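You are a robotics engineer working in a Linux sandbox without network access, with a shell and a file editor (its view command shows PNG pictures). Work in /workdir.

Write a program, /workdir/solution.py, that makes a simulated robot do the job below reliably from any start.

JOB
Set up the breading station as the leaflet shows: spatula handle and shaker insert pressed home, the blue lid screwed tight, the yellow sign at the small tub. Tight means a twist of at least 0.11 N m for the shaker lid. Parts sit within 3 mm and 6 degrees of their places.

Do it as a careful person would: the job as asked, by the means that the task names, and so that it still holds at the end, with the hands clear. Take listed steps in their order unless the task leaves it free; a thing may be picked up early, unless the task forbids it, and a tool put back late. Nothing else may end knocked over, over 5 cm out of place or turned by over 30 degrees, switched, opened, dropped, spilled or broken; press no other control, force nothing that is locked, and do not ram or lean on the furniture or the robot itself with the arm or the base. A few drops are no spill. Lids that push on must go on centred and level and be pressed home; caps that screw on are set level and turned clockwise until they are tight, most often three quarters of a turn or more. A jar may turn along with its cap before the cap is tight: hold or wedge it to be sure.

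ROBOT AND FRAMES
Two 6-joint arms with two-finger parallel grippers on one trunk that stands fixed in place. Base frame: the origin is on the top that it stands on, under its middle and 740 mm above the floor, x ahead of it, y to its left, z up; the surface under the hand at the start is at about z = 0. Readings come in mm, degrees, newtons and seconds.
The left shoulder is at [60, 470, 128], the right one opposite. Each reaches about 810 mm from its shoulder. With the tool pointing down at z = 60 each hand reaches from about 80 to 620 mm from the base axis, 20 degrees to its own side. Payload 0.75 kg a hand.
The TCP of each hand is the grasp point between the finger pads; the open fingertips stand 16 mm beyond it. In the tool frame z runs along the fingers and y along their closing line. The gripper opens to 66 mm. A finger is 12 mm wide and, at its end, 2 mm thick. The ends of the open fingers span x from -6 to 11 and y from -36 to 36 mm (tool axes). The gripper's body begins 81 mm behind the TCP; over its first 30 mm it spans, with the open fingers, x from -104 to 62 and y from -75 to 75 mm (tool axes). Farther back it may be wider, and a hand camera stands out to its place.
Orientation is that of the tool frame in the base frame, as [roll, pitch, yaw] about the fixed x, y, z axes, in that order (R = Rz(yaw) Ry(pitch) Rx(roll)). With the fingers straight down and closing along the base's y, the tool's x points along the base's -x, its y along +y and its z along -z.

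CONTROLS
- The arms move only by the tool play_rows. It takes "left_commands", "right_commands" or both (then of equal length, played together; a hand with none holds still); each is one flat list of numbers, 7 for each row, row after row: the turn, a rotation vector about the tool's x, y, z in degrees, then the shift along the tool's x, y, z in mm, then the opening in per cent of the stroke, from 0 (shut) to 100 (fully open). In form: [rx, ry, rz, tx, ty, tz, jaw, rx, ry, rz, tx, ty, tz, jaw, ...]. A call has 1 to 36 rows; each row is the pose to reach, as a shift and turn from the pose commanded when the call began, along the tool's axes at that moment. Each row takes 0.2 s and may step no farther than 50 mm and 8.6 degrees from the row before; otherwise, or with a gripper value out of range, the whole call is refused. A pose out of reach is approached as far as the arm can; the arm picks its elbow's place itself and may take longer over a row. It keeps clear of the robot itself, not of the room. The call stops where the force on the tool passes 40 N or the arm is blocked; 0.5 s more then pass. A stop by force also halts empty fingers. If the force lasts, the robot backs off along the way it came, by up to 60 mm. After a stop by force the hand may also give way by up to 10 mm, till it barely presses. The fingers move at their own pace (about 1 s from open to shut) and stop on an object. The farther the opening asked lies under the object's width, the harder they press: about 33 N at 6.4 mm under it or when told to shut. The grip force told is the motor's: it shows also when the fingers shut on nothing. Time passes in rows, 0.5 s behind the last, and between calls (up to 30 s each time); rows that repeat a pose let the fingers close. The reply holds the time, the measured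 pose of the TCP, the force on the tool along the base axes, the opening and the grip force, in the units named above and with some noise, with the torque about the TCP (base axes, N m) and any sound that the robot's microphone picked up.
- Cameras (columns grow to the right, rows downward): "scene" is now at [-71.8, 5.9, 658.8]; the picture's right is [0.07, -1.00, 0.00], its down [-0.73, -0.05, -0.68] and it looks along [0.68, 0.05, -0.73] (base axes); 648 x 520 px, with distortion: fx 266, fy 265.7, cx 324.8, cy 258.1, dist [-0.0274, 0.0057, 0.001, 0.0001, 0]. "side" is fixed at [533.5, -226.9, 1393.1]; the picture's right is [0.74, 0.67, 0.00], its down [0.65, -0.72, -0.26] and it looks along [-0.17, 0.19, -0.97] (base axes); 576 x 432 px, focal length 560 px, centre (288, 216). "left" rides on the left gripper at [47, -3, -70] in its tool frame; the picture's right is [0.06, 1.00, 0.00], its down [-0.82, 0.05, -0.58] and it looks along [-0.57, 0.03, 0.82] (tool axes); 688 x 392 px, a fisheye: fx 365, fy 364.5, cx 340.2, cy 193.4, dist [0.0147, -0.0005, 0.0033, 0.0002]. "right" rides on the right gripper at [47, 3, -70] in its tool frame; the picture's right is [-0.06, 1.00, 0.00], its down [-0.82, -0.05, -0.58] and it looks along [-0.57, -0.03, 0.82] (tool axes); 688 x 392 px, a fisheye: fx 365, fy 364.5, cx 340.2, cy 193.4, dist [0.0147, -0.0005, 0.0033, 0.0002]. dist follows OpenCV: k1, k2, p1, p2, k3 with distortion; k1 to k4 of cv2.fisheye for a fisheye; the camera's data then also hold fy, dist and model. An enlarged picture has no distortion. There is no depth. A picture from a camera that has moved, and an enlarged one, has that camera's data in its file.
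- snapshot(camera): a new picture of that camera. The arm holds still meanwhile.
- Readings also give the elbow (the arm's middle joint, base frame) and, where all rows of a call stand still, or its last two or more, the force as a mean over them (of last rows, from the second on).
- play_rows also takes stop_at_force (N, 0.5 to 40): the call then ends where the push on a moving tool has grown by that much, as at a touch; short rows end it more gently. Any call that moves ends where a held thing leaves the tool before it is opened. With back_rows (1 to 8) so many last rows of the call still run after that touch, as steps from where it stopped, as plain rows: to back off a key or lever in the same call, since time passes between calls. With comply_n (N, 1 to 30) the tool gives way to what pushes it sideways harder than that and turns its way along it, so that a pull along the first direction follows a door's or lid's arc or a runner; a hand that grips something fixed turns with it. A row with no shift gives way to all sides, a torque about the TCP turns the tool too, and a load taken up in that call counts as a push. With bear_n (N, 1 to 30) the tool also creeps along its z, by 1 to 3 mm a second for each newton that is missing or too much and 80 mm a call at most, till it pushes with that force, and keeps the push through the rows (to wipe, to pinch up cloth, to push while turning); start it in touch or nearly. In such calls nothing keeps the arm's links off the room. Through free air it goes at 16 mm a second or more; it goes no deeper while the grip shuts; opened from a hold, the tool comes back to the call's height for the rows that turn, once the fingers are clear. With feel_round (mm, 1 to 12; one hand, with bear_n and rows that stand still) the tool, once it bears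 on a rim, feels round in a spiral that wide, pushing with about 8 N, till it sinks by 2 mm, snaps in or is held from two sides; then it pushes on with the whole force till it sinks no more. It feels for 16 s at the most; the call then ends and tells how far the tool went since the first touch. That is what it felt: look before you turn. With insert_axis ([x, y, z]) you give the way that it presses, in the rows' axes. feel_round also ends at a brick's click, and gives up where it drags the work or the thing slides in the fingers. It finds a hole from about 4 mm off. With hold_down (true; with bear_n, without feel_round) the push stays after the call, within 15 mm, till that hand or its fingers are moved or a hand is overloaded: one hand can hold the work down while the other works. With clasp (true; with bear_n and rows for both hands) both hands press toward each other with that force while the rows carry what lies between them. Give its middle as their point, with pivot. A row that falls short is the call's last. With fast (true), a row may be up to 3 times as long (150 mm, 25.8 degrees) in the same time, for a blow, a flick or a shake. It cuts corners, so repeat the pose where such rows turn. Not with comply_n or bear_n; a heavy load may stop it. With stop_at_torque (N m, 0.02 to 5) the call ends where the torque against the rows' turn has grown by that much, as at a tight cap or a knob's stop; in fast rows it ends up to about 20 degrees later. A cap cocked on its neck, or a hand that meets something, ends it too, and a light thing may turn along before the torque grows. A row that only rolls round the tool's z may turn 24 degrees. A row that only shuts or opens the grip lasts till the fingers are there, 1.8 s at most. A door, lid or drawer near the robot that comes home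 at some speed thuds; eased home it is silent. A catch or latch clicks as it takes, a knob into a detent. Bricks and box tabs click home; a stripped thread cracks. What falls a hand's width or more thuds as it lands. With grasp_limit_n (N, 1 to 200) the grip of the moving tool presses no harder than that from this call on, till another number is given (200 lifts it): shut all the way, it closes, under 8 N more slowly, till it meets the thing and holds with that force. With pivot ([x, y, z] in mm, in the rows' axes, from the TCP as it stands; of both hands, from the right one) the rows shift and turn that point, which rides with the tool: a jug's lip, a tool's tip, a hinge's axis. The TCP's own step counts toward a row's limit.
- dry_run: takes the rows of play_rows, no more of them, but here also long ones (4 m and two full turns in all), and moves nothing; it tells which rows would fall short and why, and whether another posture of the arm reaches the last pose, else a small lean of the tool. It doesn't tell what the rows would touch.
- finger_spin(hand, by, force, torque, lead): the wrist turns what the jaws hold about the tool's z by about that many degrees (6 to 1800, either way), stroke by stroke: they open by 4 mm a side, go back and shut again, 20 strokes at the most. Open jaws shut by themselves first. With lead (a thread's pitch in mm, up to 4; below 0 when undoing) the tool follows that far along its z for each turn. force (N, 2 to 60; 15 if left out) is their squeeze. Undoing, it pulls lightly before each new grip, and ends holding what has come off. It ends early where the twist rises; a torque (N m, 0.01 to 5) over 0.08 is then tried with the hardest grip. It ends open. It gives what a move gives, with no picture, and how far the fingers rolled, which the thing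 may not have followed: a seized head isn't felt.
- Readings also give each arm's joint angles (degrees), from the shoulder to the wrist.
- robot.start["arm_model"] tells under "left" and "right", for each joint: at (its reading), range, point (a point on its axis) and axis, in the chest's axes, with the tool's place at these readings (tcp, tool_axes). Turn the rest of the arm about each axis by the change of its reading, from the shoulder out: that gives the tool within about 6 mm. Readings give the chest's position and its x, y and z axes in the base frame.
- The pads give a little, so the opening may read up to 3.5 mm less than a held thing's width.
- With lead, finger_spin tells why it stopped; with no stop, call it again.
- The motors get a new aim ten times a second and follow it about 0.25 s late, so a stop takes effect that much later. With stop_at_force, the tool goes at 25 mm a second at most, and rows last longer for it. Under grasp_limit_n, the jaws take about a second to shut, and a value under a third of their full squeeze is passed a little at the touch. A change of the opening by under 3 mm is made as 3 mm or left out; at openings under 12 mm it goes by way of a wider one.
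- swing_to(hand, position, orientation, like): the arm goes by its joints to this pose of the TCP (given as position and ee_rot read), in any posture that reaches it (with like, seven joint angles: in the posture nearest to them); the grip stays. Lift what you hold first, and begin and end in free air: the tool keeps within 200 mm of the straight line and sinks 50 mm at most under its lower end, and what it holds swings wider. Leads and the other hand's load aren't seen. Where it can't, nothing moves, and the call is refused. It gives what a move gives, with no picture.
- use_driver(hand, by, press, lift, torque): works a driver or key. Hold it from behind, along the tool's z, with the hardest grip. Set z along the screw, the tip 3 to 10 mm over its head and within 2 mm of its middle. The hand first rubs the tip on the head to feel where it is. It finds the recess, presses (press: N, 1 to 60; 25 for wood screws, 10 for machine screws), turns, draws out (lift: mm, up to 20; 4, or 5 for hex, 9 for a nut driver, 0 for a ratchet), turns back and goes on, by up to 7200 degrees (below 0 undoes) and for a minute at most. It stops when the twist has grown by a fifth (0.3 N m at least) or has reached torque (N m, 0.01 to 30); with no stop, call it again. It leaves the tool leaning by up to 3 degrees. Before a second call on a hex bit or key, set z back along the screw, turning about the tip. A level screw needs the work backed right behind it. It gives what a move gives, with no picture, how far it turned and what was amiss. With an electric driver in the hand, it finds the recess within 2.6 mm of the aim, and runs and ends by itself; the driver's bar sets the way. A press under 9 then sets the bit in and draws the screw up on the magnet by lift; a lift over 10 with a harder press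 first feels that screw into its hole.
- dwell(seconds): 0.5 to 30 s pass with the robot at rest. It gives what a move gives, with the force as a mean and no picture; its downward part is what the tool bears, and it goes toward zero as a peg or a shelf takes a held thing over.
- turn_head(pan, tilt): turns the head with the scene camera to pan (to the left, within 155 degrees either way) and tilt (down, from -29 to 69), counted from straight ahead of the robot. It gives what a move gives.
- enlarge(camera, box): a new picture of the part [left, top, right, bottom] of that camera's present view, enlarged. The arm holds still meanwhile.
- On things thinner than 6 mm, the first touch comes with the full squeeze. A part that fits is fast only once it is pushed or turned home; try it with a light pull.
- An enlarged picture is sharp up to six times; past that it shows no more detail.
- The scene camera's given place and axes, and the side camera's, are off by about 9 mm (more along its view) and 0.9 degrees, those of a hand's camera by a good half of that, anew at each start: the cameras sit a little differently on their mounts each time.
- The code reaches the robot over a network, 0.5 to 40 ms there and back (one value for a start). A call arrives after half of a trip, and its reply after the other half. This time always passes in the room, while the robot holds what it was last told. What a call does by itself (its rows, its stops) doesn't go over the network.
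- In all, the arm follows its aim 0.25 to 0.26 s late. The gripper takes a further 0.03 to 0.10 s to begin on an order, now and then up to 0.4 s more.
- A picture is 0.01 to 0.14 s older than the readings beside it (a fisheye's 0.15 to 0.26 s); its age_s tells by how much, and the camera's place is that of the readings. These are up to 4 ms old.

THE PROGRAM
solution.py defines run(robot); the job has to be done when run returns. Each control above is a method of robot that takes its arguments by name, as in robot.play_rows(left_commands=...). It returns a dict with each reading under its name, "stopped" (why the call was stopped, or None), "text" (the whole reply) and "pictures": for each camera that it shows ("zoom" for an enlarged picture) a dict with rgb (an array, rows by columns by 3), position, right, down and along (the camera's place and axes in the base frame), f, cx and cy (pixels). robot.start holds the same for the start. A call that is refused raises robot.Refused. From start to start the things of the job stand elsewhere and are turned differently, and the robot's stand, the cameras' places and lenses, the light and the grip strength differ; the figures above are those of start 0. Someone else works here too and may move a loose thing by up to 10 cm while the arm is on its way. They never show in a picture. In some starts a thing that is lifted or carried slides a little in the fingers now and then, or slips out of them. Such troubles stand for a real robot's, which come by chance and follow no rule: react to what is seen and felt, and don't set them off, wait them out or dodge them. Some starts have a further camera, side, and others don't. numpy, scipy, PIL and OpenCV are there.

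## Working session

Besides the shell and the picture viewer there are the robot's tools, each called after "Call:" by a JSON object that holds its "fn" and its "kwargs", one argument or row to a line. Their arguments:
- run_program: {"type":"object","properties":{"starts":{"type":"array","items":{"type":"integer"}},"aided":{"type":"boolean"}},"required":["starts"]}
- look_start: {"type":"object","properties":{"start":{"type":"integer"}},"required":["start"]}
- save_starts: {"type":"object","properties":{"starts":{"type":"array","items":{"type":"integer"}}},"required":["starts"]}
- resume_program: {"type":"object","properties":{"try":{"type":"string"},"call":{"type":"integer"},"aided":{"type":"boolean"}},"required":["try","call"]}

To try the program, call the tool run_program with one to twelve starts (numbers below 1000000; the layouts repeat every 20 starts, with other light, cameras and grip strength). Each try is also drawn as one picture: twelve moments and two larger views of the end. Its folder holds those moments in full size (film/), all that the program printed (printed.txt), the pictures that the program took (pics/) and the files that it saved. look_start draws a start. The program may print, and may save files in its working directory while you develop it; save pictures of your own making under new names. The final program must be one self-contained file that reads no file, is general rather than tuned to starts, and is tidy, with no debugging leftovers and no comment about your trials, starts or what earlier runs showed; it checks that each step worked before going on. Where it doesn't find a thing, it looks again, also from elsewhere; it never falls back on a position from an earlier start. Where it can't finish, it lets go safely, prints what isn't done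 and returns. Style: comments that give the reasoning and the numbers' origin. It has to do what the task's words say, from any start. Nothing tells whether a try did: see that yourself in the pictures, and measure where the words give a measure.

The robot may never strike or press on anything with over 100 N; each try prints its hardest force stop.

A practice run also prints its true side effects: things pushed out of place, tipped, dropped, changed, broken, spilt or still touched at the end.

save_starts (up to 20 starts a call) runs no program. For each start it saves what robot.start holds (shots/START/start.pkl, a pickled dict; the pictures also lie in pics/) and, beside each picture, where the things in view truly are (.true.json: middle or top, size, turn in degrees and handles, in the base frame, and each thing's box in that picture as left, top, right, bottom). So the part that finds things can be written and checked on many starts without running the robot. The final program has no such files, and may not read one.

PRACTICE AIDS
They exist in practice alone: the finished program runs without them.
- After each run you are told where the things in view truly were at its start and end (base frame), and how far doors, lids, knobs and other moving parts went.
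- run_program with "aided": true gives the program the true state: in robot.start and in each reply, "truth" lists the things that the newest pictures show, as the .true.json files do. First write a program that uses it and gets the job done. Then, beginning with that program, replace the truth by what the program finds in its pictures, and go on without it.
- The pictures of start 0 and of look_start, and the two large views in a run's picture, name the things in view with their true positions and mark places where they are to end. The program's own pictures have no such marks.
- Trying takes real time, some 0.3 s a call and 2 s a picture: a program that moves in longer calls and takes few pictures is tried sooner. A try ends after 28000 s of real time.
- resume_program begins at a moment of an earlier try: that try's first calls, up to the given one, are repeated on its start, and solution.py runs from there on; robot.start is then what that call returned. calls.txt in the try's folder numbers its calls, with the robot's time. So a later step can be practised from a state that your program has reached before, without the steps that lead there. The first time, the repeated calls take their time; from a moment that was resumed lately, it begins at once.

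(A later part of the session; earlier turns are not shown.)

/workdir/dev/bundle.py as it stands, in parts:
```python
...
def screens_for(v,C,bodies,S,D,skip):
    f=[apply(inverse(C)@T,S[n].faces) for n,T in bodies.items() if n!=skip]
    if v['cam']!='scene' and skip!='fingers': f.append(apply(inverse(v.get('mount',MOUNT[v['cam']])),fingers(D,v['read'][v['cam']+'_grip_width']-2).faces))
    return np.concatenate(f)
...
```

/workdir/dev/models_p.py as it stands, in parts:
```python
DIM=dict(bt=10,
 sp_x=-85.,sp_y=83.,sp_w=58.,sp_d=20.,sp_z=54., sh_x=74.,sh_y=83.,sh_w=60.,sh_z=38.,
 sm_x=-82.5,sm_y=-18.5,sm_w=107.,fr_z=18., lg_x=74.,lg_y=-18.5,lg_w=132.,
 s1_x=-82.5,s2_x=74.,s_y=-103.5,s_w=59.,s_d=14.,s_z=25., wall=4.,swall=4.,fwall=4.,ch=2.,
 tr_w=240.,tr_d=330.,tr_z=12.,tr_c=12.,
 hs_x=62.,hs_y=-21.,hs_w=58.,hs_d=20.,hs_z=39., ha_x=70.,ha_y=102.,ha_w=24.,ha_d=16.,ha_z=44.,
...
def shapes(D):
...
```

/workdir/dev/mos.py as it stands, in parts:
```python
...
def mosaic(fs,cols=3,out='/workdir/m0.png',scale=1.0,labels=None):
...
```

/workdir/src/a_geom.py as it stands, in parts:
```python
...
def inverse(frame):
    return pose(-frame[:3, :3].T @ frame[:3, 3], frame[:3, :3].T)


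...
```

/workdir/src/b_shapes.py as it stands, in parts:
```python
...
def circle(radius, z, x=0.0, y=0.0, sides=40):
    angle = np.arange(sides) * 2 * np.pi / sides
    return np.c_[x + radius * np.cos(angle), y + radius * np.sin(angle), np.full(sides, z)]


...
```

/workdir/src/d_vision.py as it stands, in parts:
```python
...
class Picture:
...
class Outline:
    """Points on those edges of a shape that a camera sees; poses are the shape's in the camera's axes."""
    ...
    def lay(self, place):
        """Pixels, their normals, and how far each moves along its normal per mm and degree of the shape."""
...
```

```bash
cd /workdir; cat src/b_shapes.py src/d_vision.py
```

```text
# ---------------------------------------------------------------------------------------------
# Shapes: faces (to tell what hides what) and edges (to lay over the pictures).
# ---------------------------------------------------------------------------------------------

def rect(width, depth, z, x=0.0, y=0.0, corner=0.0):
    """A level rectangle's outline, counter-clockwise; corner rounds it."""
    signs = np.array([[1, 1], [-1, 1], [-1, -1], [1, -1]])
    arcs = np.radians(np.arange(4)[:, None] * 90 + (np.linspace(0, 90, 5) if corner else np.zeros(1)))
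    flat = signs[:, None] * [width / 2 - corner, depth / 2 - corner] + corner * np.stack([np.cos(arcs), np.sin(arcs)], -1)
    flat = flat.reshape(-1, 2) + [x, y]
    return np.c_[flat, np.full(len(flat), z)]


def circle(radius, z, x=0.0, y=0.0, sides=40):
    angle = np.arange(sides) * 2 * np.pi / sides
    return np.c_[x + radius * np.cos(angle), y + radius * np.sin(angle), np.full(sides, z)]


class Shape:
    """Skins stretched over outlines. Each edge knows its two faces' normals and two weights: how far
    to trust it as an outline against what lies behind, and as a crease between two faces in view."""

    def __init__(self):
        self.faces = np.zeros((0, 4, 3))
        self.edges = np.zeros((0, 2, 3))
        self.normals = np.zeros((0, 2, 3))
        self.trust = np.zeros((0, 2))

    def skin(self, rings, trust=None, sides=None, solid=True):
        """rings run up the outside, over the top and down the inside; trust has a pair for each ring,
        sides one for each band between two rings."""
        rings = np.array(rings, float)
        count = rings.shape[1]
        trust = [(0, 0)] * len(rings) if trust is None else trust
        sides = [(0, 0)] * (len(rings) - 1) if sides is None else sides
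        ahead = np.roll(rings, -1, axis=1)
        quads = np.stack([rings[:-1], ahead[:-1], ahead[1:], rings[1:]], axis=2)
        normal = unit(np.cross(quads[:, :, 2] - quads[:, :, 0], quads[:, :, 3] - quads[:, :, 1]))
        capped = np.concatenate([np.tile(-Z, (1, count, 1)), normal, np.tile(Z, (1, count, 1))])
        for k, pair in enumerate(trust):
            self.lines(rings[k], ahead[k], capped[k], capped[k + 1], pair)
        for k, pair in enumerate(sides):
            self.lines(rings[k], rings[k + 1], np.roll(normal[k], 1, axis=0), normal[k], pair)
        if solid:
            caps = [np.stack([np.tile(r.mean(0), (count // 2, 1)), r[::2], r[1::2], np.roll(r, -2, axis=0)[::2]], 1)
                    for r in (rings[0][::-1], rings[-1])]
            self.faces = np.concatenate([self.faces, quads.reshape(-1, 4, 3)] + caps)
        return self

    def lines(self, starts, ends, first, second, pair):
        if max(pair) > 0:
            self.edges = np.concatenate([self.edges, np.stack([starts, ends], 1)])
            both = np.stack([np.broadcast_to(n, np.shape(starts)) for n in (first, second)], 1)
            self.normals = np.concatenate([self.normals, both])
            self.trust = np.concatenate([self.trust, np.tile(pair, (len(starts), 1))])
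        return self

    def box(self, low, high):
        size, middle = np.subtract(high, low), np.add(high, low) / 2
        return self.skin([rect(*size[:2], z, *middle[:2]) for z in (low[2], high[2])])


SHARP, FAINT, OUTLINE, UNSEEN = (1.0, 1.0), (1.0, 0.4), (1.0, 0.0), (0.0, 0.0)


# ---------------------------------------------------------------------------------------------
# Vision: a shape's edges are laid over a picture and moved till they lie on the picture's edges.
# ---------------------------------------------------------------------------------------------

class Picture:
    BINS = 8  # directions in which edges are told apart

    def __init__(self, data):
        self.stated = pose(data["position"], Rotation.from_matrix(np.c_[data["right"], data["down"], data["along"]]).as_matrix())
        self.focal = np.array([data["f"], data.get("fy", data["f"])])
        self.centre = np.array([data["cx"], data["cy"]]) - 0.5  # array indices count from a pixel's middle
        self.model, self.dist = data.get("model"), data.get("dist")
        self.size = np.array(data["rgb"].shape[1::-1])
        # Logarithms make an edge equally strong in light and in shade; the offset keeps the grain of dark parts down.
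        red, green, blue = cv2.split(np.log(cv2.GaussianBlur(data["rgb"].astype(np.float32), (0, 0), 0.9) + 25))
        self.colour = cv2.merge([(red + green + blue) / 3, 1.2 * (red - green), 1.2 * ((red + green) / 2 - blue)])
        self.slopes = [cv2.Sobel(self.colour, cv2.CV_32F, *order, scale=0.125) for order in ((1, 0), (0, 1))]
        self.grain = max(float(np.median(np.linalg.norm(self.slopes[0][::3, ::3], axis=2))), 0.002)
        self.maps = {}

    def project(self, points):
        """Pixels of points given in the camera's axes."""
        x, y, z = points[..., 0], points[..., 1], points[..., 2]
        if self.model == "fisheye":
            radius = np.sqrt(x * x + y * y) + 1e-9
            angle = np.arctan2(radius, z)
            square = np.minimum(angle * angle, 2.0)
            k = [float(v) for v in self.dist]
            scale = angle * (1 + square * (k[0] + square * (k[1] + square * (k[2] + square * k[3])))) / radius
            x, y = x * scale, y * scale
        else:
            z = np.maximum(z, 1.0)
            x, y = x / z, y / z
            if self.model == "radial":
                k1, k2, p1, p2 = (float(v) for v in self.dist[:4])
                square = x * x + y * y
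                scale = 1 + square * (k1 + square * k2)
                x, y = (x * scale + 2 * p1 * x * y + p2 * (square + 2 * x * x),
                        y * scale + 2 * p2 * x * y + p1 * (square + 2 * y * y))
        return np.stack([x * float(self.focal[0]) + float(self.centre[0]), y * float(self.focal[1]) + float(self.centre[1])], -1)

    def inside(self, pixels, margin=3):
        return ((pixels >= margin) & (pixels <= self.size - 1 - margin)).all(-1)

    def likeness(self, strength):
        """0 to 1: how far a colour slope stands out of the grain."""
        return strength ** 2 / (strength ** 2 + (3 * self.grain + 0.004) ** 2)

    def edge_map(self, cell):
        """For each direction, how much of an edge lies within about one cell (a power of two, in pixels)."""
        if cell not in self.maps:
            if cell == 1:
                dx, dy = self.slopes
                xx, xy, yy = (cv2.transform(a * b, np.ones((1, 3), np.float32)) for a, b in ((dx, dx), (dx, dy), (dy, dy)))
                layers = []
                for k in range(self.BINS):
                    angle = 2 * np.pi * k / self.BINS
                    lead = (xx - yy) * float(np.cos(angle)) + xy * float(2 * np.sin(angle))
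                    aligned = np.maximum(lead, 0) / (xx + yy + 1e-9)
                    layers.append((self.likeness(np.sqrt(xx + yy)) * aligned ** 3 * 255).astype(np.uint8))
                peaks = np.array(layers)
            else:
                self.edge_map(cell // 2)
                finer = self.maps[cell // 2][0]
                finer = np.pad(finer, ((0, 0), (0, finer.shape[1] % 2), (0, finer.shape[2] % 2)))
                peaks = np.maximum(np.maximum(finer[:, ::2, ::2], finer[:, 1::2, ::2]),
                                   np.maximum(finer[:, ::2, 1::2], finer[:, 1::2, 1::2]))
            soft = np.array([cv2.GaussianBlur(layer, (3, 3), 0.7) for layer in peaks])
            # The border stands for all that lies outside the picture: neither for nor against a match.
            self.maps[cell] = peaks, np.pad(soft, ((0, 0), (1, 1), (1, 1)), constant_values=int(soft.mean()) + 25)
        return self.maps[cell][1]

    def sample(self, image, pixels):
        pixels = pixels.astype(np.float32)
        return cv2.remap(image, pixels[..., 0], pixels[..., 1], cv2.INTER_LINEAR, borderMode=cv2.BORDER_REPLICATE)

    def nearest_edges(self, pixels, normals, reach):
        """For each pixel, the offset along its normal of the best edge within reach, and that edge's likeness."""
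        steps = np.arange(-np.ceil(reach) - 1, np.ceil(reach) + 1.1, 0.5)
        line = pixels[:, None] + steps[:, None] * normals[:, None]
        along = normals[:, None, ::-1] * [1, -1]
        dx, dy = (sum(self.sample(slope, line + k * along) for k in (-2, 0, 2)) / 3 for slope in self.slopes)
        across = np.linalg.norm(dx * normals[:, None, :1] + dy * normals[:, None, 1:], axis=2)
        sideways = np.linalg.norm(dx * along[..., :1] + dy * along[..., 1:], axis=2)
        middle, before, after = across[:, 1:-1], across[:, :-2], across[:, 2:]
        peak = (middle >= before) & (middle > after) & (sideways[:, 1:-1] < 0.7 * middle)
        merit = peak * self.likeness(middle) * middle ** 0.4 * np.exp(-(steps[1:-1] / reach) ** 2 * 1.5)
        rows, best = np.arange(len(pixels)), merit.argmax(1)
        a, b, c = before[rows, best], middle[rows, best], after[rows, best]
        offsets = steps[1:-1][best] + 0.25 * np.clip((c - a) / np.maximum(2 * b - a - c, 1e-9), -1, 1)
        return offsets, peak[rows, best] * self.likeness(b)


def hidden(points, faces):
    """Which points (camera axes) lie behind one of the faces."""
    rays = unit(points).astype(np.float32)
    normal = unit(np.cross(faces[:, 2] - faces[:, 0], faces[:, 3] - faces[:, 1]))
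    height = np.einsum("ij,ij->i", normal, faces[:, 0])
    # Only faces turned to the camera and near the points' line of sight can matter.
    sight = unit(rays.mean(0))
    middles = unit(faces.mean(1))
    spans = np.arccos(np.clip(np.einsum("ijk,ik->ij", unit(faces), middles).min(1), -1, 1))
    near = np.arccos(np.clip(middles @ sight, -1, 1)) < spans + np.arccos(np.clip((rays @ sight).min(), -1, 1))
    keep = near & (height < 0)
    faces, normal, height = faces[keep], normal[keep].astype(np.float32), height[keep].astype(np.float32)
    # The point is brought 0.8 mm nearer, so that the faces it lies on do not hide it.
    behind = (points - 0.8 * rays).astype(np.float32) @ normal.T < height
    for k in range(4):
        behind &= rays @ np.cross(faces[:, k], faces[:, (k + 1) % 4]).T.astype(np.float32) <= 0
    return behind.any(1)


class Outline:
    """Points on those edges of a shape that a camera sees; poses are the shape's in the camera's axes."""

    def __init__(self, picture, shape, place, screens, count=260, margin=3):
        self.picture = picture
        ends = apply(place, shape.edges)
        facing = np.einsum("ijk,ik->ij", shape.normals @ place[:3, :3].T, unit(ends.mean(1))) < 0
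        trust = np.where(facing.all(1), shape.trust[:, 1], shape.trust[:, 0]) * facing.any(1)
        # Candidates lie evenly along the edges, about a millimetre apart; they are thinned out in the picture.
        length = np.linalg.norm(ends[:, 1] - ends[:, 0], axis=1) * (trust > 0)
        run = np.cumsum(length)
        marks = (np.arange(1200) + 0.5) * run[-1] / 1200
        edge = np.minimum(np.searchsorted(run, marks), len(run) - 1)
        share = 1 - (run[edge] - marks) / np.maximum(length[edge], 1e-9)
        way = shape.edges[edge, 1] - shape.edges[edge, 0]
        self.points, self.ways, self.trust = shape.edges[edge, 0] + way * share[:, None], unit(way), trust[edge]
        self.edge, self.share = edge, share
        local = apply(place, self.points)
        pixels = picture.project(local)
        extent = np.linalg.norm(picture.project(apply(place, self.points + self.ways * 0.1)) - pixels, axis=1) * run[-1] / 120
        extent *= picture.inside(pixels, margin) & (local[:, 2] > 15)
        self.keep(self.spread(extent, 2 * count))
        self.whole = self.trust.sum()
        if len(self.points):
            faces = np.concatenate([apply(place, shape.faces), screens])
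            self.keep(np.flatnonzero(~hidden(apply(place, self.points), faces)))
        self.keep(self.spread(np.full(len(self.points), 3.0), count))

    @staticmethod
    def spread(extent, count):
        """Indices of at most count points, at least 3 pixels apart."""
        run = np.cumsum(extent)
        if not len(run) or run[-1] < 3:
            return np.zeros(0, int)
        return np.unique(np.searchsorted(run, np.arange(1.5, run[-1], max(3.0, run[-1] / count))))

    def keep(self, index):
        for name in ("points", "ways", "trust", "edge", "share"):
            setattr(self, name, getattr(self, name)[index])

    def lay(self, place):
        """Pixels, their normals, and how far each moves along its normal per mm and degree of the shape."""
        local = apply(place, self.points)
        pixels = self.picture.project(local)
        slope = np.stack([self.picture.project(local + axis * 0.01) - pixels for axis in np.eye(3)], -1) * 100
        way = unit(np.einsum("ijk,ik->ij", slope, self.ways @ place[:3, :3].T))
        normals = way[:, ::-1] * [1, -1]
        pull = np.einsum("ij,ijk->ik", normals, slope)
        return pixels, normals, np.c_[pull, np.radians(np.cross(local - place[:3, 3], pull))]

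    def scores(self, place, steps, cell):
        """How well the outline lies on the picture's edges after each of many steps."""
        layers = self.picture.edge_map(cell)
        _, rows, columns = layers.shape
        both = (np.r_[self.points, self.points + self.ways] @ place[:3, :3].T).astype(np.float32)
        count, out = len(self.points), []
        for part in np.array_split(steps, len(steps) // 400 + 1):
            turns = Rotation.from_rotvec(part[:, 3:], degrees=True).as_matrix().astype(np.float32)
            pixels = self.picture.project(both @ turns.transpose(0, 2, 1) + (place[:3, 3] + part[:, None, :3]).astype(np.float32))
            way, pixels = pixels[:, count:] - pixels[:, :count], (pixels[:, :count] + 0.5) / cell + 1
            layer = np.rint(np.arctan2(way[..., 0], -way[..., 1]) * (Picture.BINS / np.pi)).astype(np.int32) % Picture.BINS
            column = np.clip(pixels[..., 0], 0, columns - 1).astype(np.int32)
            row = np.clip(pixels[..., 1], 0, rows - 1).astype(np.int32)
            out.append(layers.take((layer * rows + row) * columns + column) @ self.trust.astype(np.float32))
        return np.concatenate(out) / (255 * self.trust.sum())


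def root_of(covariance):
    values, vectors = np.linalg.eigh(covariance)
    return vectors * np.sqrt(np.maximum(values, 1e-10))


def search(picture, shape, place, covariance, screens, effort=6000, keep=4):
    """Steps from the expected pose at which the shape may lie, best first, each with its score.
    The ways in which the pose is uncertain are tried from coarse to fine."""
    outline = Outline(picture, shape, place, screens, count=130, margin=-20)
    if len(outline.points) < 12:
        return []
    root = root_of(covariance)
    moves = outline.lay(place)[2] @ root
    _, spread, axes = np.linalg.svd(moves / np.sqrt(len(moves)), full_matrices=False)
    spread = np.maximum(spread, 1e-3)  # pixels per standard deviation
    root = root @ axes.T
    cell = 1
    while cell < 16 and np.prod(np.maximum(5 * spread / cell, 1)) > effort:
        cell *= 2
    random = np.random.default_rng(0)
    count = int(np.clip(1.5 * np.prod(np.maximum(5 * spread / cell, 1)), 150, 5 * effort))
    tries = random.uniform(-1, 1, (count, 6)) * np.where(spread > cell / 4, 3.0, 0.0)
    tries[0] = 0

    def best(tries, cell, number):
        score = outline.scores(place, tries @ root.T, cell) - 0.004 * (tries ** 2).sum(1)
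        order, chosen = np.argsort(-score)[:600], []
        while len(order) and len(chosen) < number:
            chosen.append(order[0])
            order = order[np.linalg.norm((tries[order] - tries[order[0]]) * spread, axis=1) > cell + 0.5]
        return tries[chosen], score[chosen]

    tries, score = best(tries, cell, 30)
    for cell in [c for c in (16, 8, 4, 2, 1) if c <= cell] + [1]:
        jitter = random.normal(size=(len(tries), 50, 6)) * np.minimum(0.6 * cell / spread, 0.8)
        jitter[:, 0] = 0
        tries, score = best((tries[:, None] + jitter).reshape(-1, 6), cell, 10 + cell)
    return [(root @ t, s) for t, s in zip(tries[:keep], score[:keep]) if s > score[0] - 0.12]


class Match:
    """A shape drawn onto a picture's edges from a first guess (Gauss-Newton, held by the prior)."""

    def __init__(self, picture, shape, place, covariance, screens, step):
        prior = np.linalg.inv(covariance + 1e-8 * np.eye(6))
        self.step, self.quality, self.merit, self.count = step, 0.0, -1.0, 0
        for reaches in ((4.0, 3.0), (2.5, 2.0, 2.0)):
            outline = Outline(picture, shape, moved(place, self.step), screens)
            if len(outline.points) < 12:
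                return
            for reach in reaches:
                pixels, normals, moves = outline.lay(moved(place, self.step))
                offsets, likeness = picture.nearest_edges(pixels, normals, reach)
                # An edge is good to 0.4 pixel, the shapes to 0.15 mm; neighbours err alike, so all count as 40 at most.
                scatter = np.hypot(0.4, 0.15 * np.linalg.norm(moves[:, :3], axis=1))
                change = np.zeros(6)
                for _ in range(4):
                    agree = 1 / (1 + ((offsets - moves @ change) / np.maximum(scatter, reach / 3)) ** 2) ** 2
                    weight = outline.trust * likeness * agree / scatter ** 2 * min(0.4, 40 / len(moves))
                    self.information = (moves.T * weight) @ moves
                    pull = (moves.T * weight) @ offsets
                    change = np.linalg.solve(self.information + prior, pull - prior @ self.step)
                self.evidence = pull + self.information @ self.step
                self.step = self.step + change
        self.outline, self.offsets, self.weight = outline, offsets - moves @ change, weight
        fits = likeness * np.exp(-0.5 * (self.offsets / (scatter + 0.5)) ** 2)
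        self.count = len(moves)
        self.quality = float(fits @ outline.trust / outline.trust.sum())
        self.surprise = float(self.step @ prior @ self.step)
        self.merit = self.quality - 0.004 * self.surprise


def match(picture, shape, place, covariance, screens, effort=6000):
    """The best match of a shape near its expected pose, or None if too little of it is in view."""
    found = [Match(picture, shape, place, covariance, screens, step)
             for step, _ in search(picture, shape, place, covariance, screens, effort)]
    best = max(found, key=lambda m: m.merit, default=None)
    return best if best is not None and best.merit > -1 else None
```

```bash
cd /workdir; cat dev/models_p.py dev/bundle.py dev/ba_init.py dev/ba.py
```

```text
DIM=dict(bt=10,
 sp_x=-85.,sp_y=83.,sp_w=58.,sp_d=20.,sp_z=54., sh_x=74.,sh_y=83.,sh_w=60.,sh_z=38.,
 sm_x=-82.5,sm_y=-18.5,sm_w=107.,fr_z=18., lg_x=74.,lg_y=-18.5,lg_w=132.,
 s1_x=-82.5,s2_x=74.,s_y=-103.5,s_w=59.,s_d=14.,s_z=25., wall=4.,swall=4.,fwall=4.,ch=2.,
 tr_w=240.,tr_d=330.,tr_z=12.,tr_c=12.,
 hs_x=62.,hs_y=-21.,hs_w=58.,hs_d=20.,hs_z=39., ha_x=70.,ha_y=102.,ha_w=24.,ha_d=16.,ha_z=44.,
 ss_x=75.5,ss_y1=-100.,ss_y2=-20.,ss_w=60.,ss_d=15.,ss_z=16.,
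 h_d=10.,h_sw=14.6,h_sd=6.6,h_z=55.,h_w=48.,h_h=75.,
 j_w=50.,j_z=60.,j_w2=38.,j_z2=72.,j_r1=20.,j_z3=81.,j_c=1.5,j_r2=16.5,j_r3=14.5,j_h=91.,
 i_r=19.5,i_h=11.,i_hr=3.,i_hp=10.,l_r=24.5,l_h=25.,
 f_w=112.,f_z=8.,f_i=102.,f_r1=5.,f_r2=11.,f_z1=38.,f_z2=41.,f_z3=55.,f_r3=8.5,
 t1_b=97.,t1_w=105.,t1_c=12.,t1_f=85.,t2_b=122.,t2_w=130.,t2_c=12.,t2_f=110.,t_wall=2.5,t_fz=2.5,t_bz=2.,t_fc=8.)
def shapes(D):
    g=type('D',(),D)
    def holder(s,x,y,w,d,z0,z,wall,foot=UNSEEN,side=UNSEEN,throat=SHARP,top=SHARP):
        i=2*wall; c=g.ch
        s.skin([rect(w,d,z0,x,y),rect(w,d,z,x,y),rect(w-i+2*c,d-i+2*c,z,x,y),rect(w-i,d-i,z-c,x,y),rect(w-i,d-i,z0,x,y)],
               [foot,top,(throat[0],0),throat,UNSEEN],[side,UNSEEN,UNSEEN,UNSEEN])
    S={}
    s=S['board']=Shape().skin([rect(310,230,0),rect(310,230,g.bt)])
    holder(s,g.sp_x,g.sp_y,g.sp_w,g.sp_d,g.bt,g.sp_z,g.wall)
    holder(s,g.sh_x,g.sh_y,g.sh_w,g.sh_w,g.bt,g.sh_z,g.wall)
    holder(s,g.sm_x,g.sm_y,g.sm_w,g.sm_w,g.bt,g.fr_z,g.fwall)
    holder(s,g.lg_x,g.lg_y,g.lg_w,g.lg_w,g.bt,g.fr_z,g.fwall)
    for x in (g.s1_x,g.s2_x): holder(s,x,g.s_y,g.s_w,g.s_d,g.bt,g.s_z,g.swall)
    def tray(): return Shape().skin([rect(g.tr_w-4,g.tr_d-4,g.tr_z-4,corner=g.tr_c),rect(g.tr_w,g.tr_d,g.tr_z,corner=g.tr_c),rect(g.tr_w-4,g.tr_d-4,g.tr_z+2,corner=g.tr_c)],[(0,0),(.5,.5),(0,0)],solid=False)
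    s=S['utensil tray']=tray()
    holder(s,g.hs_x,g.hs_y,g.hs_w,g.hs_d,4,g.hs_z,g.wall,OUTLINE,OUTLINE,UNSEEN,FAINT)
    holder(s,g.ha_x,g.ha_y,g.ha_w,g.ha_d,4,g.ha_z,g.wall,OUTLINE,OUTLINE,UNSEEN,FAINT)
    s=S['tub tray']=tray()
    for y in (g.ss_y1,g.ss_y2): holder(s,g.ss_x,y,g.ss_w,g.ss_d,4,g.ss_z,g.wall,OUTLINE,OUTLINE,UNSEEN,FAINT)
    s=S['head']=Shape().skin([rect(g.h_w,g.h_d,0),rect(g.h_w,g.h_d,g.h_z)],[OUTLINE,UNSEEN],[FAINT])
    q=np.array([[g.h_w/2,g.h_d/2],[g.h_sw/2,g.h_d/2],[g.h_sw/2,6]]); q=np.r_[q,q[::-1]*[-1,1]]; q=np.r_[q,-q]
    s.skin([np.c_[q,np.full(12,z)] for z in (g.h_z,g.h_h)],[UNSEEN,FAINT],[OUTLINE])
    r=rect(g.h_sw,g.h_sd,g.h_h); s.lines(r,np.roll(r,-1,0),Z,Z,SHARP)
    S['handle']=Shape().skin([rect(14,6,0),rect(14,6,170)],[OUTLINE,FAINT],[OUTLINE])
    s=S['shaker']=Shape().skin([rect(g.j_w,g.j_w,0,corner=2),rect(g.j_w,g.j_w,g.j_z,corner=2),rect(g.j_w2,g.j_w2,g.j_z2,corner=2)],[OUTLINE,OUTLINE,OUTLINE],[OUTLINE,OUTLINE])
    s.skin([circle(*p) for p in [(g.j_r1,g.j_z2),(g.j_r1,g.j_z3-g.j_c),(g.j_r1-g.j_c,g.j_z3),(g.j_r2,g.j_z3),(g.j_r2,g.j_h-g.j_c),(g.j_r3,g.j_h)]],[OUTLINE,FAINT,UNSEEN,UNSEEN,FAINT,SHARP],[OUTLINE,OUTLINE,UNSEEN,OUTLINE,OUTLINE])
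    S['insert']=Shape().skin([circle(g.i_r,0),circle(g.i_r,g.i_h)],[OUTLINE,SHARP],[OUTLINE])
    r=circle(g.i_hr,g.i_h,sides=12); S['insert'].lines(r,np.roll(r,-1,0),Z,Z,SHARP)
    S['lid']=Shape().skin([circle(g.l_r,0),circle(g.l_r,g.l_h)],[OUTLINE,FAINT],[OUTLINE])
    s=S['sifter']=Shape().skin([rect(g.f_w,g.f_w,0),rect(g.f_w,g.f_w,g.f_z)],[(.5,0),SHARP],[OUTLINE])
    r=rect(g.f_i,g.f_i,g.f_z); s.lines(r,np.roll(r,-1,0),Z,Z,(.5,.5))
    s.skin([circle(*p,sides=24) for p in [(g.f_r1,g.f_z),(g.f_r1,g.f_z1),(g.f_r3,g.f_z1),(g.f_r2,g.f_z2),(g.f_r2,g.f_z3),(g.f_r3,58)]],[UNSEEN,UNSEEN,OUTLINE,OUTLINE,OUTLINE,OUTLINE],[OUTLINE,UNSEEN,OUTLINE,OUTLINE,OUTLINE])
    for n,b,w,c,f,h in [('small tub',g.t1_b,g.t1_w,g.t1_c,g.t1_f,44),('large tub',g.t2_b,g.t2_w,g.t2_c,g.t2_f,50)]:
        i=w-2*g.t_wall
        S[n]=Shape().skin([rect(b,b,g.t_bz,corner=c),rect(w,w,h,corner=c),rect(i,i,h,corner=c-g.t_wall),rect(f,f,g.t_fz,corner=g.t_fc)],[OUTLINE,FAINT,OUTLINE,(.5,.5)],[OUTLINE,UNSEEN,UNSEEN],solid=False)
    for n in ('yellow sign','orange sign'): S[n]=Shape().skin([rect(50,5,0),rect(50,5,42)],[OUTLINE,FAINT],[OUTLINE])
    return S
TRUE={'breading board':'board','small breading tub':'small tub','mayo sign':'yellow sign','large breading tub':'large tub','crumbs sign':'orange sign','crumb sifter':'sifter','spatula head':'head','herb shaker':'shaker','spatula handle':'handle','shaker insert':'insert','shaker lid':'lid','utensil tray':'utensil tray','tub tray':'tub tray'}
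DIM.update(g_xl=-3.5,g_xh=4.5,g_t=2.,g_y0=0.,g_xl2=-15.5,g_xh2=17.5,g_yi2=1.3,g_yo2=17.)
def fingers(D,width):
    g=type('D',(),D); s=Shape()
    tab=[(-66,-23,27,2,22),(-50,-21,29,2,22),(-41,-19,21,1.7,21),(-28,g.g_xl2,g.g_xh2,g.g_yi2,g.g_yo2),(16,g.g_xl,g.g_xh,g.g_y0,g.g_t)]
    for sg in (1,-1):
        s.skin([rect(xh-xl,yo-yi,z,(xh+xl)/2,sg*(width/2+(yi+yo)/2)) for z,xl,xh,yi,yo in tab],[UNSEEN]*4+[OUTLINE],[UNSEEN]*3+[OUTLINE])
    return s
DIM.update(j_z2=66.5,j_z=56.,t1_b=94.,t2_b=119.,t1_f=82.,t2_f=107.,f_z=7.,f_r1=4.5,f_r2=10.,f_r3=8.)
import os
if os.path.exists('/workdir/dev/dim.json'): DIM.update(json.load(open('/workdir/dev/dim.json')))
import pickle,sys,time,json
import scipy.sparse as sp, scipy.sparse.linalg as sl
for f in ['src/a_geom.py','src/b_shapes.py','src/d_vision.py','dev/models_p.py']: exec(open('/workdir/'+f).read())
np.set_printoptions(suppress=True,linewidth=170,precision=2)
def read_pose(r,h): return pose(r[h+'_position'],Rotation.from_euler('xyz',r[h+'_ee_rot'],degrees=True).as_matrix())
MOUNT={'left':pose([47.3,-2.7,-70.3],Rotation.from_matrix([[.059,-.817,-.574],[.998,.048,.034],[0,-.575,.818]]).as_matrix()),
       'right':pose([47.3,2.7,-70.3],Rotation.from_matrix([[-.061,-.817,-.574],[.998,-.05,-.034],[0,-.575,.818]]).as_matrix())}
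def carry(d):
    C=np.eye(6); C[:3,3:]=-np.radians(np.cross(np.eye(3),d)); return C
def rot6(R): C=np.zeros((6,6)); C[:3,:3]=C[3:,3:]=R[:3,:3]; return C
def views_of(run):
    L=pickle.load(open(f'/workdir/runs/{run}/log.pkl','rb')); out=[]; tr={}
    for i,(n,kw,r) in enumerate(L):
        if 'left_position' in r: last=r
        for t in r.get('truth',[]):
            if t['name'] in TRUE: tr[TRUE[t['name']]]=flat_pose(*t['centre'][:2],t['foot_top_z'][0],t['yaw'])
        if n in('snapshot','enlarge') and kw['camera']!='side':
            out.append(dict(run=run,i=i,cam=kw['camera'],zoom=n=='enlarge',data=list(r['pictures'].values())[0],read={k:v for k,v in last.items() if k not in('pictures','text','truth')}))
    return out,tr
def draw(data,ms):
    im=np.ascontiguousarray((255*(data['rgb']/255.)**0.7).astype(np.uint8)); im=cv2.resize(im,None,fx=2,fy=2,interpolation=cv2.INTER_CUBIC)
    for m,place in ms:
        px,n,_=m.outline.lay(place)
        for p,o,w in zip(px,m.offsets,m.weight):
            cv2.circle(im,tuple(np.rint((p*2+.5)*4).astype(int)),5,(0,255,0) if abs(o)<1 and w>0 else (255,0,255),-1,cv2.LINE_AA,2)
    return im
def screens_for(v,C,bodies,S,D,skip):
    f=[apply(inverse(C)@T,S[n].faces) for n,T in bodies.items() if n!=skip]
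    if v['cam']!='scene' and skip!='fingers': f.append(apply(inverse(v.get('mount',MOUNT[v['cam']])),fingers(D,v['read'][v['cam']+'_grip_width']-2).faces))
    return np.concatenate(f)
def locate(v,C,P,bodies,S,D,bs=(.5,.5,.5,.2,.2,.4),order=None,verbose=False):
    pic=Picture(v['data']); ms=[]
    cnt={n:Outline(pic,S[n],inverse(C)@T,screens_for(v,C,bodies,S,D,n),count=2000).trust.sum() for n,T in bodies.items()}
    for n in order or sorted(bodies,key=lambda n:-cnt[n]*(0.3 if 'tub' in n or 'tray' in n else 1)):
        if cnt[n]<25: continue
        T=bodies[n]; place=inverse(C)@T
        H=-rot6(C.T)@carry(T[:3,3]-C[:3,3])
        s=np.array(bs)*([1,1,1,6,6,3] if n in('head','handle') or 'sign' in n else 1)
        Rb=rot6(C.T)@np.diag(s**2)@rot6(C)
        m=match(pic,S[n],place,H@P@H.T+Rb,screens_for(v,C,bodies,S,D,n))
        if m is None: continue
        if verbose: print('   ',n,round(m.quality,2),round(m.surprise,1),m.count)
        if m.quality<0.45: continue
        ms.append((n,m,moved(place,m.step)))
        A=np.linalg.inv(np.eye(6)+m.information@(H@P@H.T+Rb))
        C=moved(C,P@H.T@A@m.evidence); P=P-P@H.T@A@m.information@H@P
    return C,P,ms
exec(open('/workdir/dev/bundle.py').read())
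cv2.setNumThreads(1)
S=shapes(DIM)
for run in sys.argv[1:]:
    V,tr=views_of(run); keep=[]; E=None; prev=None
    for v in V:
        if run.startswith('006') and v['i']>186: continue
        pic=Picture(v['data']); C=pic.stated
        if v['cam']=='scene':
            if not v['zoom']: continue
            P=np.diag([7,7,7,.7,.7,.7])**2 if E is None else np.diag([1.5,1.5,1.5,.1,.1,.1])**2
            C2,P,ms=locate(v,C if E is None else E,P,tr,S,DIM)
            E=C2
        elif v['zoom'] and prev is not None:
            C2,P,ms=locate(v,prev,np.diag([1.5,1.5,1.5,.4,.4,.4])**2,tr,S,DIM)
        else:
            C2,P,ms=locate(v,C,np.diag([7,7,7,2.5,2.5,2.5])**2,tr,S,DIM); prev=C2
        v['C']=C2; v['stated']=C; v['seen']={n:m.quality for n,m,_ in ms}
        if ms: keep.append(v)
    pickle.dump((keep,tr),open(f'/workdir/dev/v_{run}.pkl','wb'))
    print(run,len(V),len(keep))
exec(open('/workdir/dev/bundle.py').read())
runs=['005_start0','005_start9','005_start12','005_start17','006_start2','006_start13']
FIX={'bt','sp_z','h_w','h_h','j_h','f_w','t1_w','t2_w','tr_c','t1_c','t2_c','t_fc','ch'} if len(sys.argv)<3 else {'bt','sp_z','h_h','j_h'}
keys=[k for k in DIM if k not in FIX and not k.startswith('g_')]
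data={r:pickle.load(open(f'/workdir/dev/v_{r}.pkl','rb')) for r in runs}
B={r:dict(d[1]) for r,d in data.items()}
if os.path.exists('/workdir/dev/bodies.pkl'): B=pickle.load(open('/workdir/dev/bodies.pkl','rb'))
for reach_mm in eval(sys.argv[1]):
    S=shapes(DIM); dS={}
    for k in keys:
        S2=shapes({**DIM,k:DIM[k]+.01})
        for n in S:
            d=(S2[n].edges-S[n].edges)*100
            if np.abs(d).max()>1e-6: dS.setdefault(n,[]).append((keys.index(k),d))
    idx={}; N=len(keys)
    for r,(V,tr) in data.items():
        for key in [(r,n) for n in tr]+[(r,'scene')]+[(r,v['i']) for v in V if v['cam']!='scene']: idx[key]=N; N+=6
    A=np.zeros((N,N)); b=np.zeros(N); res={}
    A[np.arange(len(keys)),np.arange(len(keys))]+=1/1.5**2
    for r,(V,tr) in data.items():
        for n,T in tr.items():
            loose=n in('head','handle') or 'sign' in n
            s=np.array([.35,.35,.05,.03,.03,.3]) if not loose else np.array([1,1,.1,2,2,1.5])
            i=idx[r,n]; A[i:i+6,i:i+6]+=np.diag(1/s**2); b[i:i+6]+=difference(B[r][n],T)/s**2
        for v in V:
            ci=idx[r,'scene' if v['cam']=='scene' else v['i']]; C=v['C']; pic=Picture(v['data'])
            A[ci:ci+6,ci:ci+6]+=np.diag(1/np.array([10,10,10,3,3,3.])**2)
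            for n in v['seen']:
                T=B[r][n]; place=inverse(C)@T
                o=Outline(pic,S[n],place,screens_for(v,C,B[r],S,DIM,n),count=400)
                if len(o.points)<10: continue
                px,nm,mv=o.lay(place); ppm=np.linalg.norm(mv[:,:3],axis=1)
                reach=max(2.,reach_mm*np.median(ppm)); off,like=pic.nearest_edges(px,nm,reach)
                sc=np.hypot(.4,.15*ppm); w=o.trust*like/(1+(off/np.maximum(sc,reach/2.5))**2)**2/sc**2*.15*(1 if v['zoom'] else .4)
                cols=list(range(ci,ci+6))+list(range(idx[r,n],idx[r,n]+6)); J=[mv@(-rot6(C.T)@carry(T[:3,3]-C[:3,3])),mv@rot6(C.T)]
                for k,d in dS.get(n,[]):
                    dp=d[o.edge,0]*(1-o.share[:,None])+d[o.edge,1]*o.share[:,None]
                    J.append(((dp@place[:3,:3].T)*mv[:,:3]).sum(1)[:,None]); cols.append(k)
                J=np.hstack(J); A[np.ix_(cols,cols)]+=(J.T*w)@J; b[cols]+=(J.T*w)@off
                res.setdefault(n,[]).append(np.sum(o.trust*like*np.exp(-.5*(off/(sc+.5))**2))/o.trust.sum())
    x=np.linalg.solve(A,b)
    for i,k in enumerate(keys): DIM[k]+=x[i]
    for r,(V,tr) in data.items():
        for n in tr: B[r][n]=moved(B[r][n],x[idx[r,n]:][:6])
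        Cs=None
        for v in V:
            if v['cam']=='scene':
                if Cs is None: Cs=moved([u for u in V if u['cam']=='scene'][-1]['C'],x[idx[r,'scene']:][:6])
                v['C']=Cs
            else: v['C']=moved(v['C'],x[idx[r,v['i']]:][:6])
    print(reach_mm,np.abs(x[:len(keys)]).max().round(2),{n[:8]:round(float(np.mean(q)),2) for n,q in res.items()},flush=True)
sd=np.sqrt(np.diag(np.linalg.inv(A))[:len(keys)])
print(' '.join(f'{k}={DIM[k]:.1f}'+('?' if s>.3 else '') for k,s in zip(keys,sd)))
json.dump(DIM,open('/workdir/dev/dim.json','w')); pickle.dump(B,open('/workdir/dev/bodies.pkl','wb'))
for r in runs: pickle.dump(data[r],open(f'/workdir/dev/v_{r}.pkl','wb'))
```

```bash
cd /workdir; sed -i 's/    x=np.linalg.solve(A,b)/    A+=1e-6*np.eye(N); x=np.linalg.solve(A,b)/' dev/ba.py; time python3 dev/ba.py "[2,2,1.5,1.5,1,1,.7,.7]"
```

```text
2 2.33 {'board': 0.55, 'sifter': 0.5, 'shaker': 0.41, 'utensil ': 0.4, 'insert': 0.46, 'lid': 0.48, 'head': 0.37, 'handle': 0.35, 'large tu': 0.49, 'small tu': 0.52, 'tub tray': 0.49, 'yellow s': 0.6, 'orange s': 0.61}
2 0.99 {'board': 0.61, 'sifter': 0.58, 'shaker': 0.45, 'utensil ': 0.44, 'insert': 0.51, 'lid': 0.57, 'head': 0.46, 'handle': 0.45, 'large tu': 0.59, 'small tu': 0.63, 'tub tray': 0.56, 'yellow s': 0.69, 'orange s': 0.71}
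1.5 0.51 {'board': 0.64, 'sifter': 0.61, 'shaker': 0.47, 'utensil ': 0.46, 'insert': 0.56, 'lid': 0.62, 'head': 0.53, 'handle': 0.54, 'large tu': 0.61, 'small tu': 0.66, 'tub tray': 0.58, 'yellow s': 0.72, 'orange s': 0.73}
1.5 0.52 {'board': 0.66, 'sifter': 0.61, 'shaker': 0.47, 'utensil ': 0.46, 'insert': 0.58, 'lid': 0.64, 'head': 0.55, 'handle': 0.56, 'large tu': 0.61, 'small tu': 0.66, 'tub tray': 0.59, 'yellow s': 0.72, 'orange s': 0.74}
1 0.32 {'board': 0.67, 'sifter': 0.62, 'shaker': 0.48, 'utensil ': 0.46, 'insert': 0.6, 'lid': 0.67, 'head': 0.57, 'handle': 0.57, 'large tu': 0.61, 'small tu': 0.66, 'tub tray': 0.59, 'yellow s': 0.72, 'orange s': 0.74}
1 0.27 {'board': 0.67, 'sifter': 0.62, 'shaker': 0.49, 'utensil ': 0.47, 'insert': 0.6, 'lid': 0.69, 'head': 0.57, 'handle': 0.58, 'large tu': 0.61, 'small tu': 0.67, 'tub tray': 0.6, 'yellow s': 0.72, 'orange s': 0.74}
0.7 0.25 {'board': 0.68, 'sifter': 0.62, 'shaker': 0.49, 'utensil ': 0.47, 'insert': 0.61, 'lid': 0.7, 'head': 0.58, 'handle': 0.58, 'large tu': 0.61, 'small tu': 0.67, 'tub tray': 0.6, 'yellow s': 0.72, 'orange s': 0.74}
0.7 0.28 {'board': 0.68, 'sifter': 0.62, 'shaker': 0.5, 'utensil ': 0.47, 'insert': 0.61, 'lid': 0.71, 'head': 0.58, 'handle': 0.58, 'large tu': 0.62, 'small tu': 0.67, 'tub tray': 0.6, 'yellow s': 0.72, 'orange s': 0.73}
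sp_x=-85.3 sp_y=83.8 sp_w=58.0 sp_d=20.6 sh_x=74.1 sh_y=83.3 sh_w=59.8 sh_z=36.9 sm_x=-82.3 sm_y=-18.4 sm_w=107.1 fr_z=19.3 lg_x=74.1 lg_y=-18.4 lg_w=132.0 s1_x=-82.0 s2_x=74.2 s_y=-102.9 s_w=58.6 s_d=13.6 s_z=26.3 wall=4.4 swall=3.7 fwall=4.4 tr_w=240.6 tr_d=330.1 tr_z=12.9 hs_x=62.0 hs_y=-20.6 hs_w=58.2 hs_d=19.3 hs_z=40.2 ha_x=70.0 ha_y=101.1 ha_w=24.2 ha_d=16.2 ha_z=44.6 ss_x=75.1 ss_y1=-99.9 ss_y2=-19.8 ss_w=60.1 ss_d=14.5 ss_z=14.8 h_d=10.9 h_sw=14.8 h_sd=6.5 h_z=55.0? j_w=49.9 j_z=59.9 j_w2=35.9? j_z2=68.5 j_r1=19.8 j_z3=81.6 j_c=1.3 j_r2=16.2 j_r3=15.0 i_r=19.4 i_h=10.7 i_hr=2.7 i_hp=10.0? l_r=24.5 l_h=24.5 f_z=8.4 f_i=103.2 f_r1=4.9 f_r2=11.0 f_z1=38.7 f_z2=42.5? f_z3=54.5 f_r3=8.2 t1_b=95.8 t1_f=81.4 t2_b=120.9 t2_f=104.8 t_wall=2.7 t_fz=2.7 t_bz=6.0
real	3m5.910s
user	3m42.265s
sys	0m11.016s
```

```bash
cd /workdir; cat > dev/ba_show.py <<'EOF'
exec(open('/workdir/dev/bundle.py').read())
exec(open('/workdir/dev/mos.py').read().split("if __name__")[0])
run=sys.argv[1]; V,tr=pickle.load(open(f'/workdir/dev/v_{run}.pkl','rb')); B=pickle.load(open('/workdir/dev/bodies.pkl','rb'))[run]
S=shapes(DIM)
if len(sys.argv)<3:
    for v in V: print(v['i'],v['cam'],v['zoom'],{n[:7]:round(q,2) for n,q in v['seen'].items()})
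else:
    ims=[]
    for v in V:
        if v['i'] not in eval(sys.argv[2]): continue
        pic=Picture(v['data']); C=v['C']
        im=np.ascontiguousarray((255*(v['data']['rgb']/255.)**0.7).astype(np.uint8))
        for n in B:
            place=inverse(C)@B[n]
            o=Outline(pic,S[n],place,screens_for(v,C,B,S,DIM,n),count=300)
            if len(o.points)<5: continue
            for p in o.lay(place)[0]: cv2.circle(im,tuple(np.rint(p*4).astype(int)),3,(0,255,0),-1,cv2.LINE_AA,2)
        ims.append(im)
    mosaic(ims,int(sys.argv[3]) if len(sys.argv)>3 else 3)
EOF
cat dev/mos.py; python3 dev/ba_show.py 006_start2
```

```text
import sys
from PIL import Image, ImageDraw
def mosaic(fs,cols=3,out='/workdir/m0.png',scale=1.0,labels=None):
    ims=[Image.open(f).convert('RGB') if isinstance(f,str) else Image.fromarray(f) for f in fs]
    W=int(max(i.width for i in ims)*scale);H=int(max(i.height for i in ims)*scale)
    im=Image.new('RGB',(W*cols,H*((len(ims)+cols-1)//cols)))
    for k,i in enumerate(ims):
        i=i.resize((int(i.width*scale),int(i.height*scale)),Image.LANCZOS)
        ImageDraw.Draw(i).text((3,3),labels[k] if labels else (fs[k].split('/')[-1] if isinstance(fs[k],str) else str(k)),fill=(255,255,0))
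        im.paste(i,(W*(k%cols),H*(k//cols)))
    im.save(out)
if __name__=='__main__': mosaic(sys.argv[3:],int(sys.argv[1]),scale=float(sys.argv[2]))
9 right False {'sifter': 0.6, 'shaker': 0.46, 'head': 0.65, 'utensil': 0.6, 'insert': 0.47, 'handle': 0.85}
10 right True {'lid': 0.77, 'utensil': 0.63, 'shaker': 0.63}
14 right False {'head': 0.63, 'lid': 0.79, 'board': 0.49, 'shaker': 0.46, 'insert': 0.7, 'sifter': 0.72, 'utensil': 0.69}
15 right True {'lid': 0.78, 'insert': 0.76, 'shaker': 0.81, 'utensil': 0.97}
19 right False {'shaker': 0.51, 'insert': 0.66, 'sifter': 0.62, 'lid': 0.79, 'utensil': 0.78}
20 right True {'insert': 0.74, 'shaker': 0.91, 'utensil': 0.95, 'lid': 0.81}
24 right False {'shaker': 0.63, 'board': 0.76, 'utensil': 0.57}
25 right True {'insert': 0.68, 'shaker': 0.78, 'utensil': 0.96}
29 right False {'board': 0.6, 'shaker': 0.49, 'sifter': 0.53, 'head': 0.61, 'utensil': 0.61}
30 right True {'shaker': 0.51, 'sifter': 0.56, 'utensil': 0.82}
34 right False {'board': 0.63, 'sifter': 0.55, 'insert': 0.7, 'utensil': 0.81}
35 right True {'sifter': 0.59, 'board': 0.86, 'insert': 0.62, 'utensil': 0.93}
39 right False {'board': 0.64, 'shaker': 0.48, 'sifter': 0.72, 'insert': 0.6, 'utensil': 0.67}
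40 right True {'shaker': 0.56, 'sifter': 0.62, 'insert': 0.58, 'utensil': 0.98}
44 right False {'shaker': 0.5, 'sifter': 0.64, 'head': 0.69, 'handle': 0.87, 'utensil': 0.52}
45 right True {'head': 0.82, 'sifter': 0.62, 'utensil': 0.56, 'handle': 0.94}
49 right False {'board': 0.57, 'shaker': 0.61, 'sifter': 0.6, 'head': 0.46, 'handle': 0.59, 'lid': 0.73, 'utensil': 0.53}
50 right True {'head': 0.68, 'sifter': 0.63, 'shaker': 0.85, 'utensil': 0.72, 'lid': 0.87}
54 right False {'sifter': 0.69, 'head': 0.68, 'board': 0.62, 'insert': 0.75, 'utensil': 0.54, 'handle': 0.8, 'lid': 0.83, 'shaker': 0.56}
55 right True {'head': 0.74, 'sifter': 0.58, 'utensil': 0.63}
59 right False {'sifter': 0.76, 'handle': 0.57, 'head': 0.69, 'shaker': 0.5, 'utensil': 0.52}
60 right True {'sifter': 0.64, 'handle': 0.86, 'utensil': 0.69}
64 right False {'board': 0.74, 'sifter': 0.62, 'handle': 0.46, 'utensil': 0.55}
65 right True {'handle': 0.65, 'sifter': 0.73, 'utensil': 0.61}
69 right False {'sifter': 0.67, 'board': 0.57, 'handle': 0.8, 'utensil': 0.7}
70 right True {'sifter': 0.52, 'board': 0.8}
74 right False {'board': 0.61, 'sifter': 0.59}
75 right True {'sifter': 0.58, 'utensil': 0.56}
79 right False {'board': 0.66}
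80 right True {'board': 0.66}
84 right False {'board': 0.59}
85 right True {'board': 0.64}
89 right False {'board': 0.61, 'sifter': 0.64, 'tub tra': 0.56, 'utensil': 0.9}
90 right True {'board': 0.69}
97 left False {'small t': 0.78, 'large t': 0.62, 'board': 0.71, 'tub tra': 0.7}
98 left True {'small t': 0.8, 'large t': 0.65, 'tub tra': 0.8, 'orange ': 0.74}
102 left False {'board': 0.59, 'small t': 0.59, 'large t': 0.51, 'tub tra': 0.58, 'yellow ': 0.85, 'shaker': 0.71, 'orange ': 0.7, 'utensil': 0.56}
103 left True {'small t': 0.59, 'tub tra': 0.57, 'yellow ': 0.91}
107 left False {'large t': 0.62, 'board': 0.81, 'orange ': 0.8, 'yellow ': 0.78, 'tub tra': 0.51, 'small t': 0.97}
108 left True {'large t': 0.58, 'small t': 0.89, 'tub tra': 0.98}
112 left False {'board': 0.64, 'large t': 0.74, 'small t': 0.71, 'tub tra': 0.77}
113 left True {'large t': 0.74, 'tub tra': 0.84, 'orange ': 0.72}
117 left False {'yellow ': 0.84, 'board': 0.64, 'orange ': 0.86, 'tub tra': 0.68, 'small t': 0.6, 'large t': 0.55}
118 left True {'yellow ': 0.91, 'tub tra': 0.61, 'orange ': 0.9}
122 left False {'board': 0.62, 'orange ': 0.73, 'tub tra': 0.46, 'yellow ': 0.49, 'small t': 0.79}
123 left True {'orange ': 0.93, 'tub tra': 0.45, 'large t': 0.92}
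127 left False {'board': 0.7, 'tub tra': 0.85}
128 left True {'board': 0.78}
132 left False {'board': 0.6, 'utensil': 0.6}
133 left True {'board': 0.75}
137 left False {'board': 0.7, 'yellow ': 0.84, 'tub tra': 0.53, 'orange ': 0.83}
138 left True {'board': 0.65}
142 left False {'board': 0.57, 'shaker': 0.74, 'utensil': 0.5}
143 left True {'board': 0.63}
147 left False {'board': 0.56, 'sifter': 0.49, 'utensil': 0.53, 'tub tra': 0.9}
148 left True {'board': 0.69}
151 left False {'board': 0.65}
153 left False {'board': 0.65}
155 left False {'board': 0.66}
157 left False {'board': 0.65}
159 left False {'board': 0.65}
161 left False {'board': 0.65}
163 left False {'board': 0.66}
165 left False {'board': 0.66}
167 left False {'board': 0.66}
169 left False {'board': 0.67}
171 left False {'board': 0.66}
173 left False {'board': 0.66}
175 left False {'board': 0.66}
177 left False {'board': 0.67}
179 left False {'board': 0.67}
183 right False {'board': 0.57}
184 left False {'board': 0.73, 'sifter': 0.62, 'large t': 0.57, 'yellow ': 0.82, 'orange ': 0.78, 'shaker': 0.79, 'tub tra': 0.6, 'small t': 0.57, 'utensil': 0.84}
```

```bash
cd /workdir; python3 dev/ba_show.py 006_start2 "[10,15,30,45,50,75]" 3
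```

```text
(no output)
```

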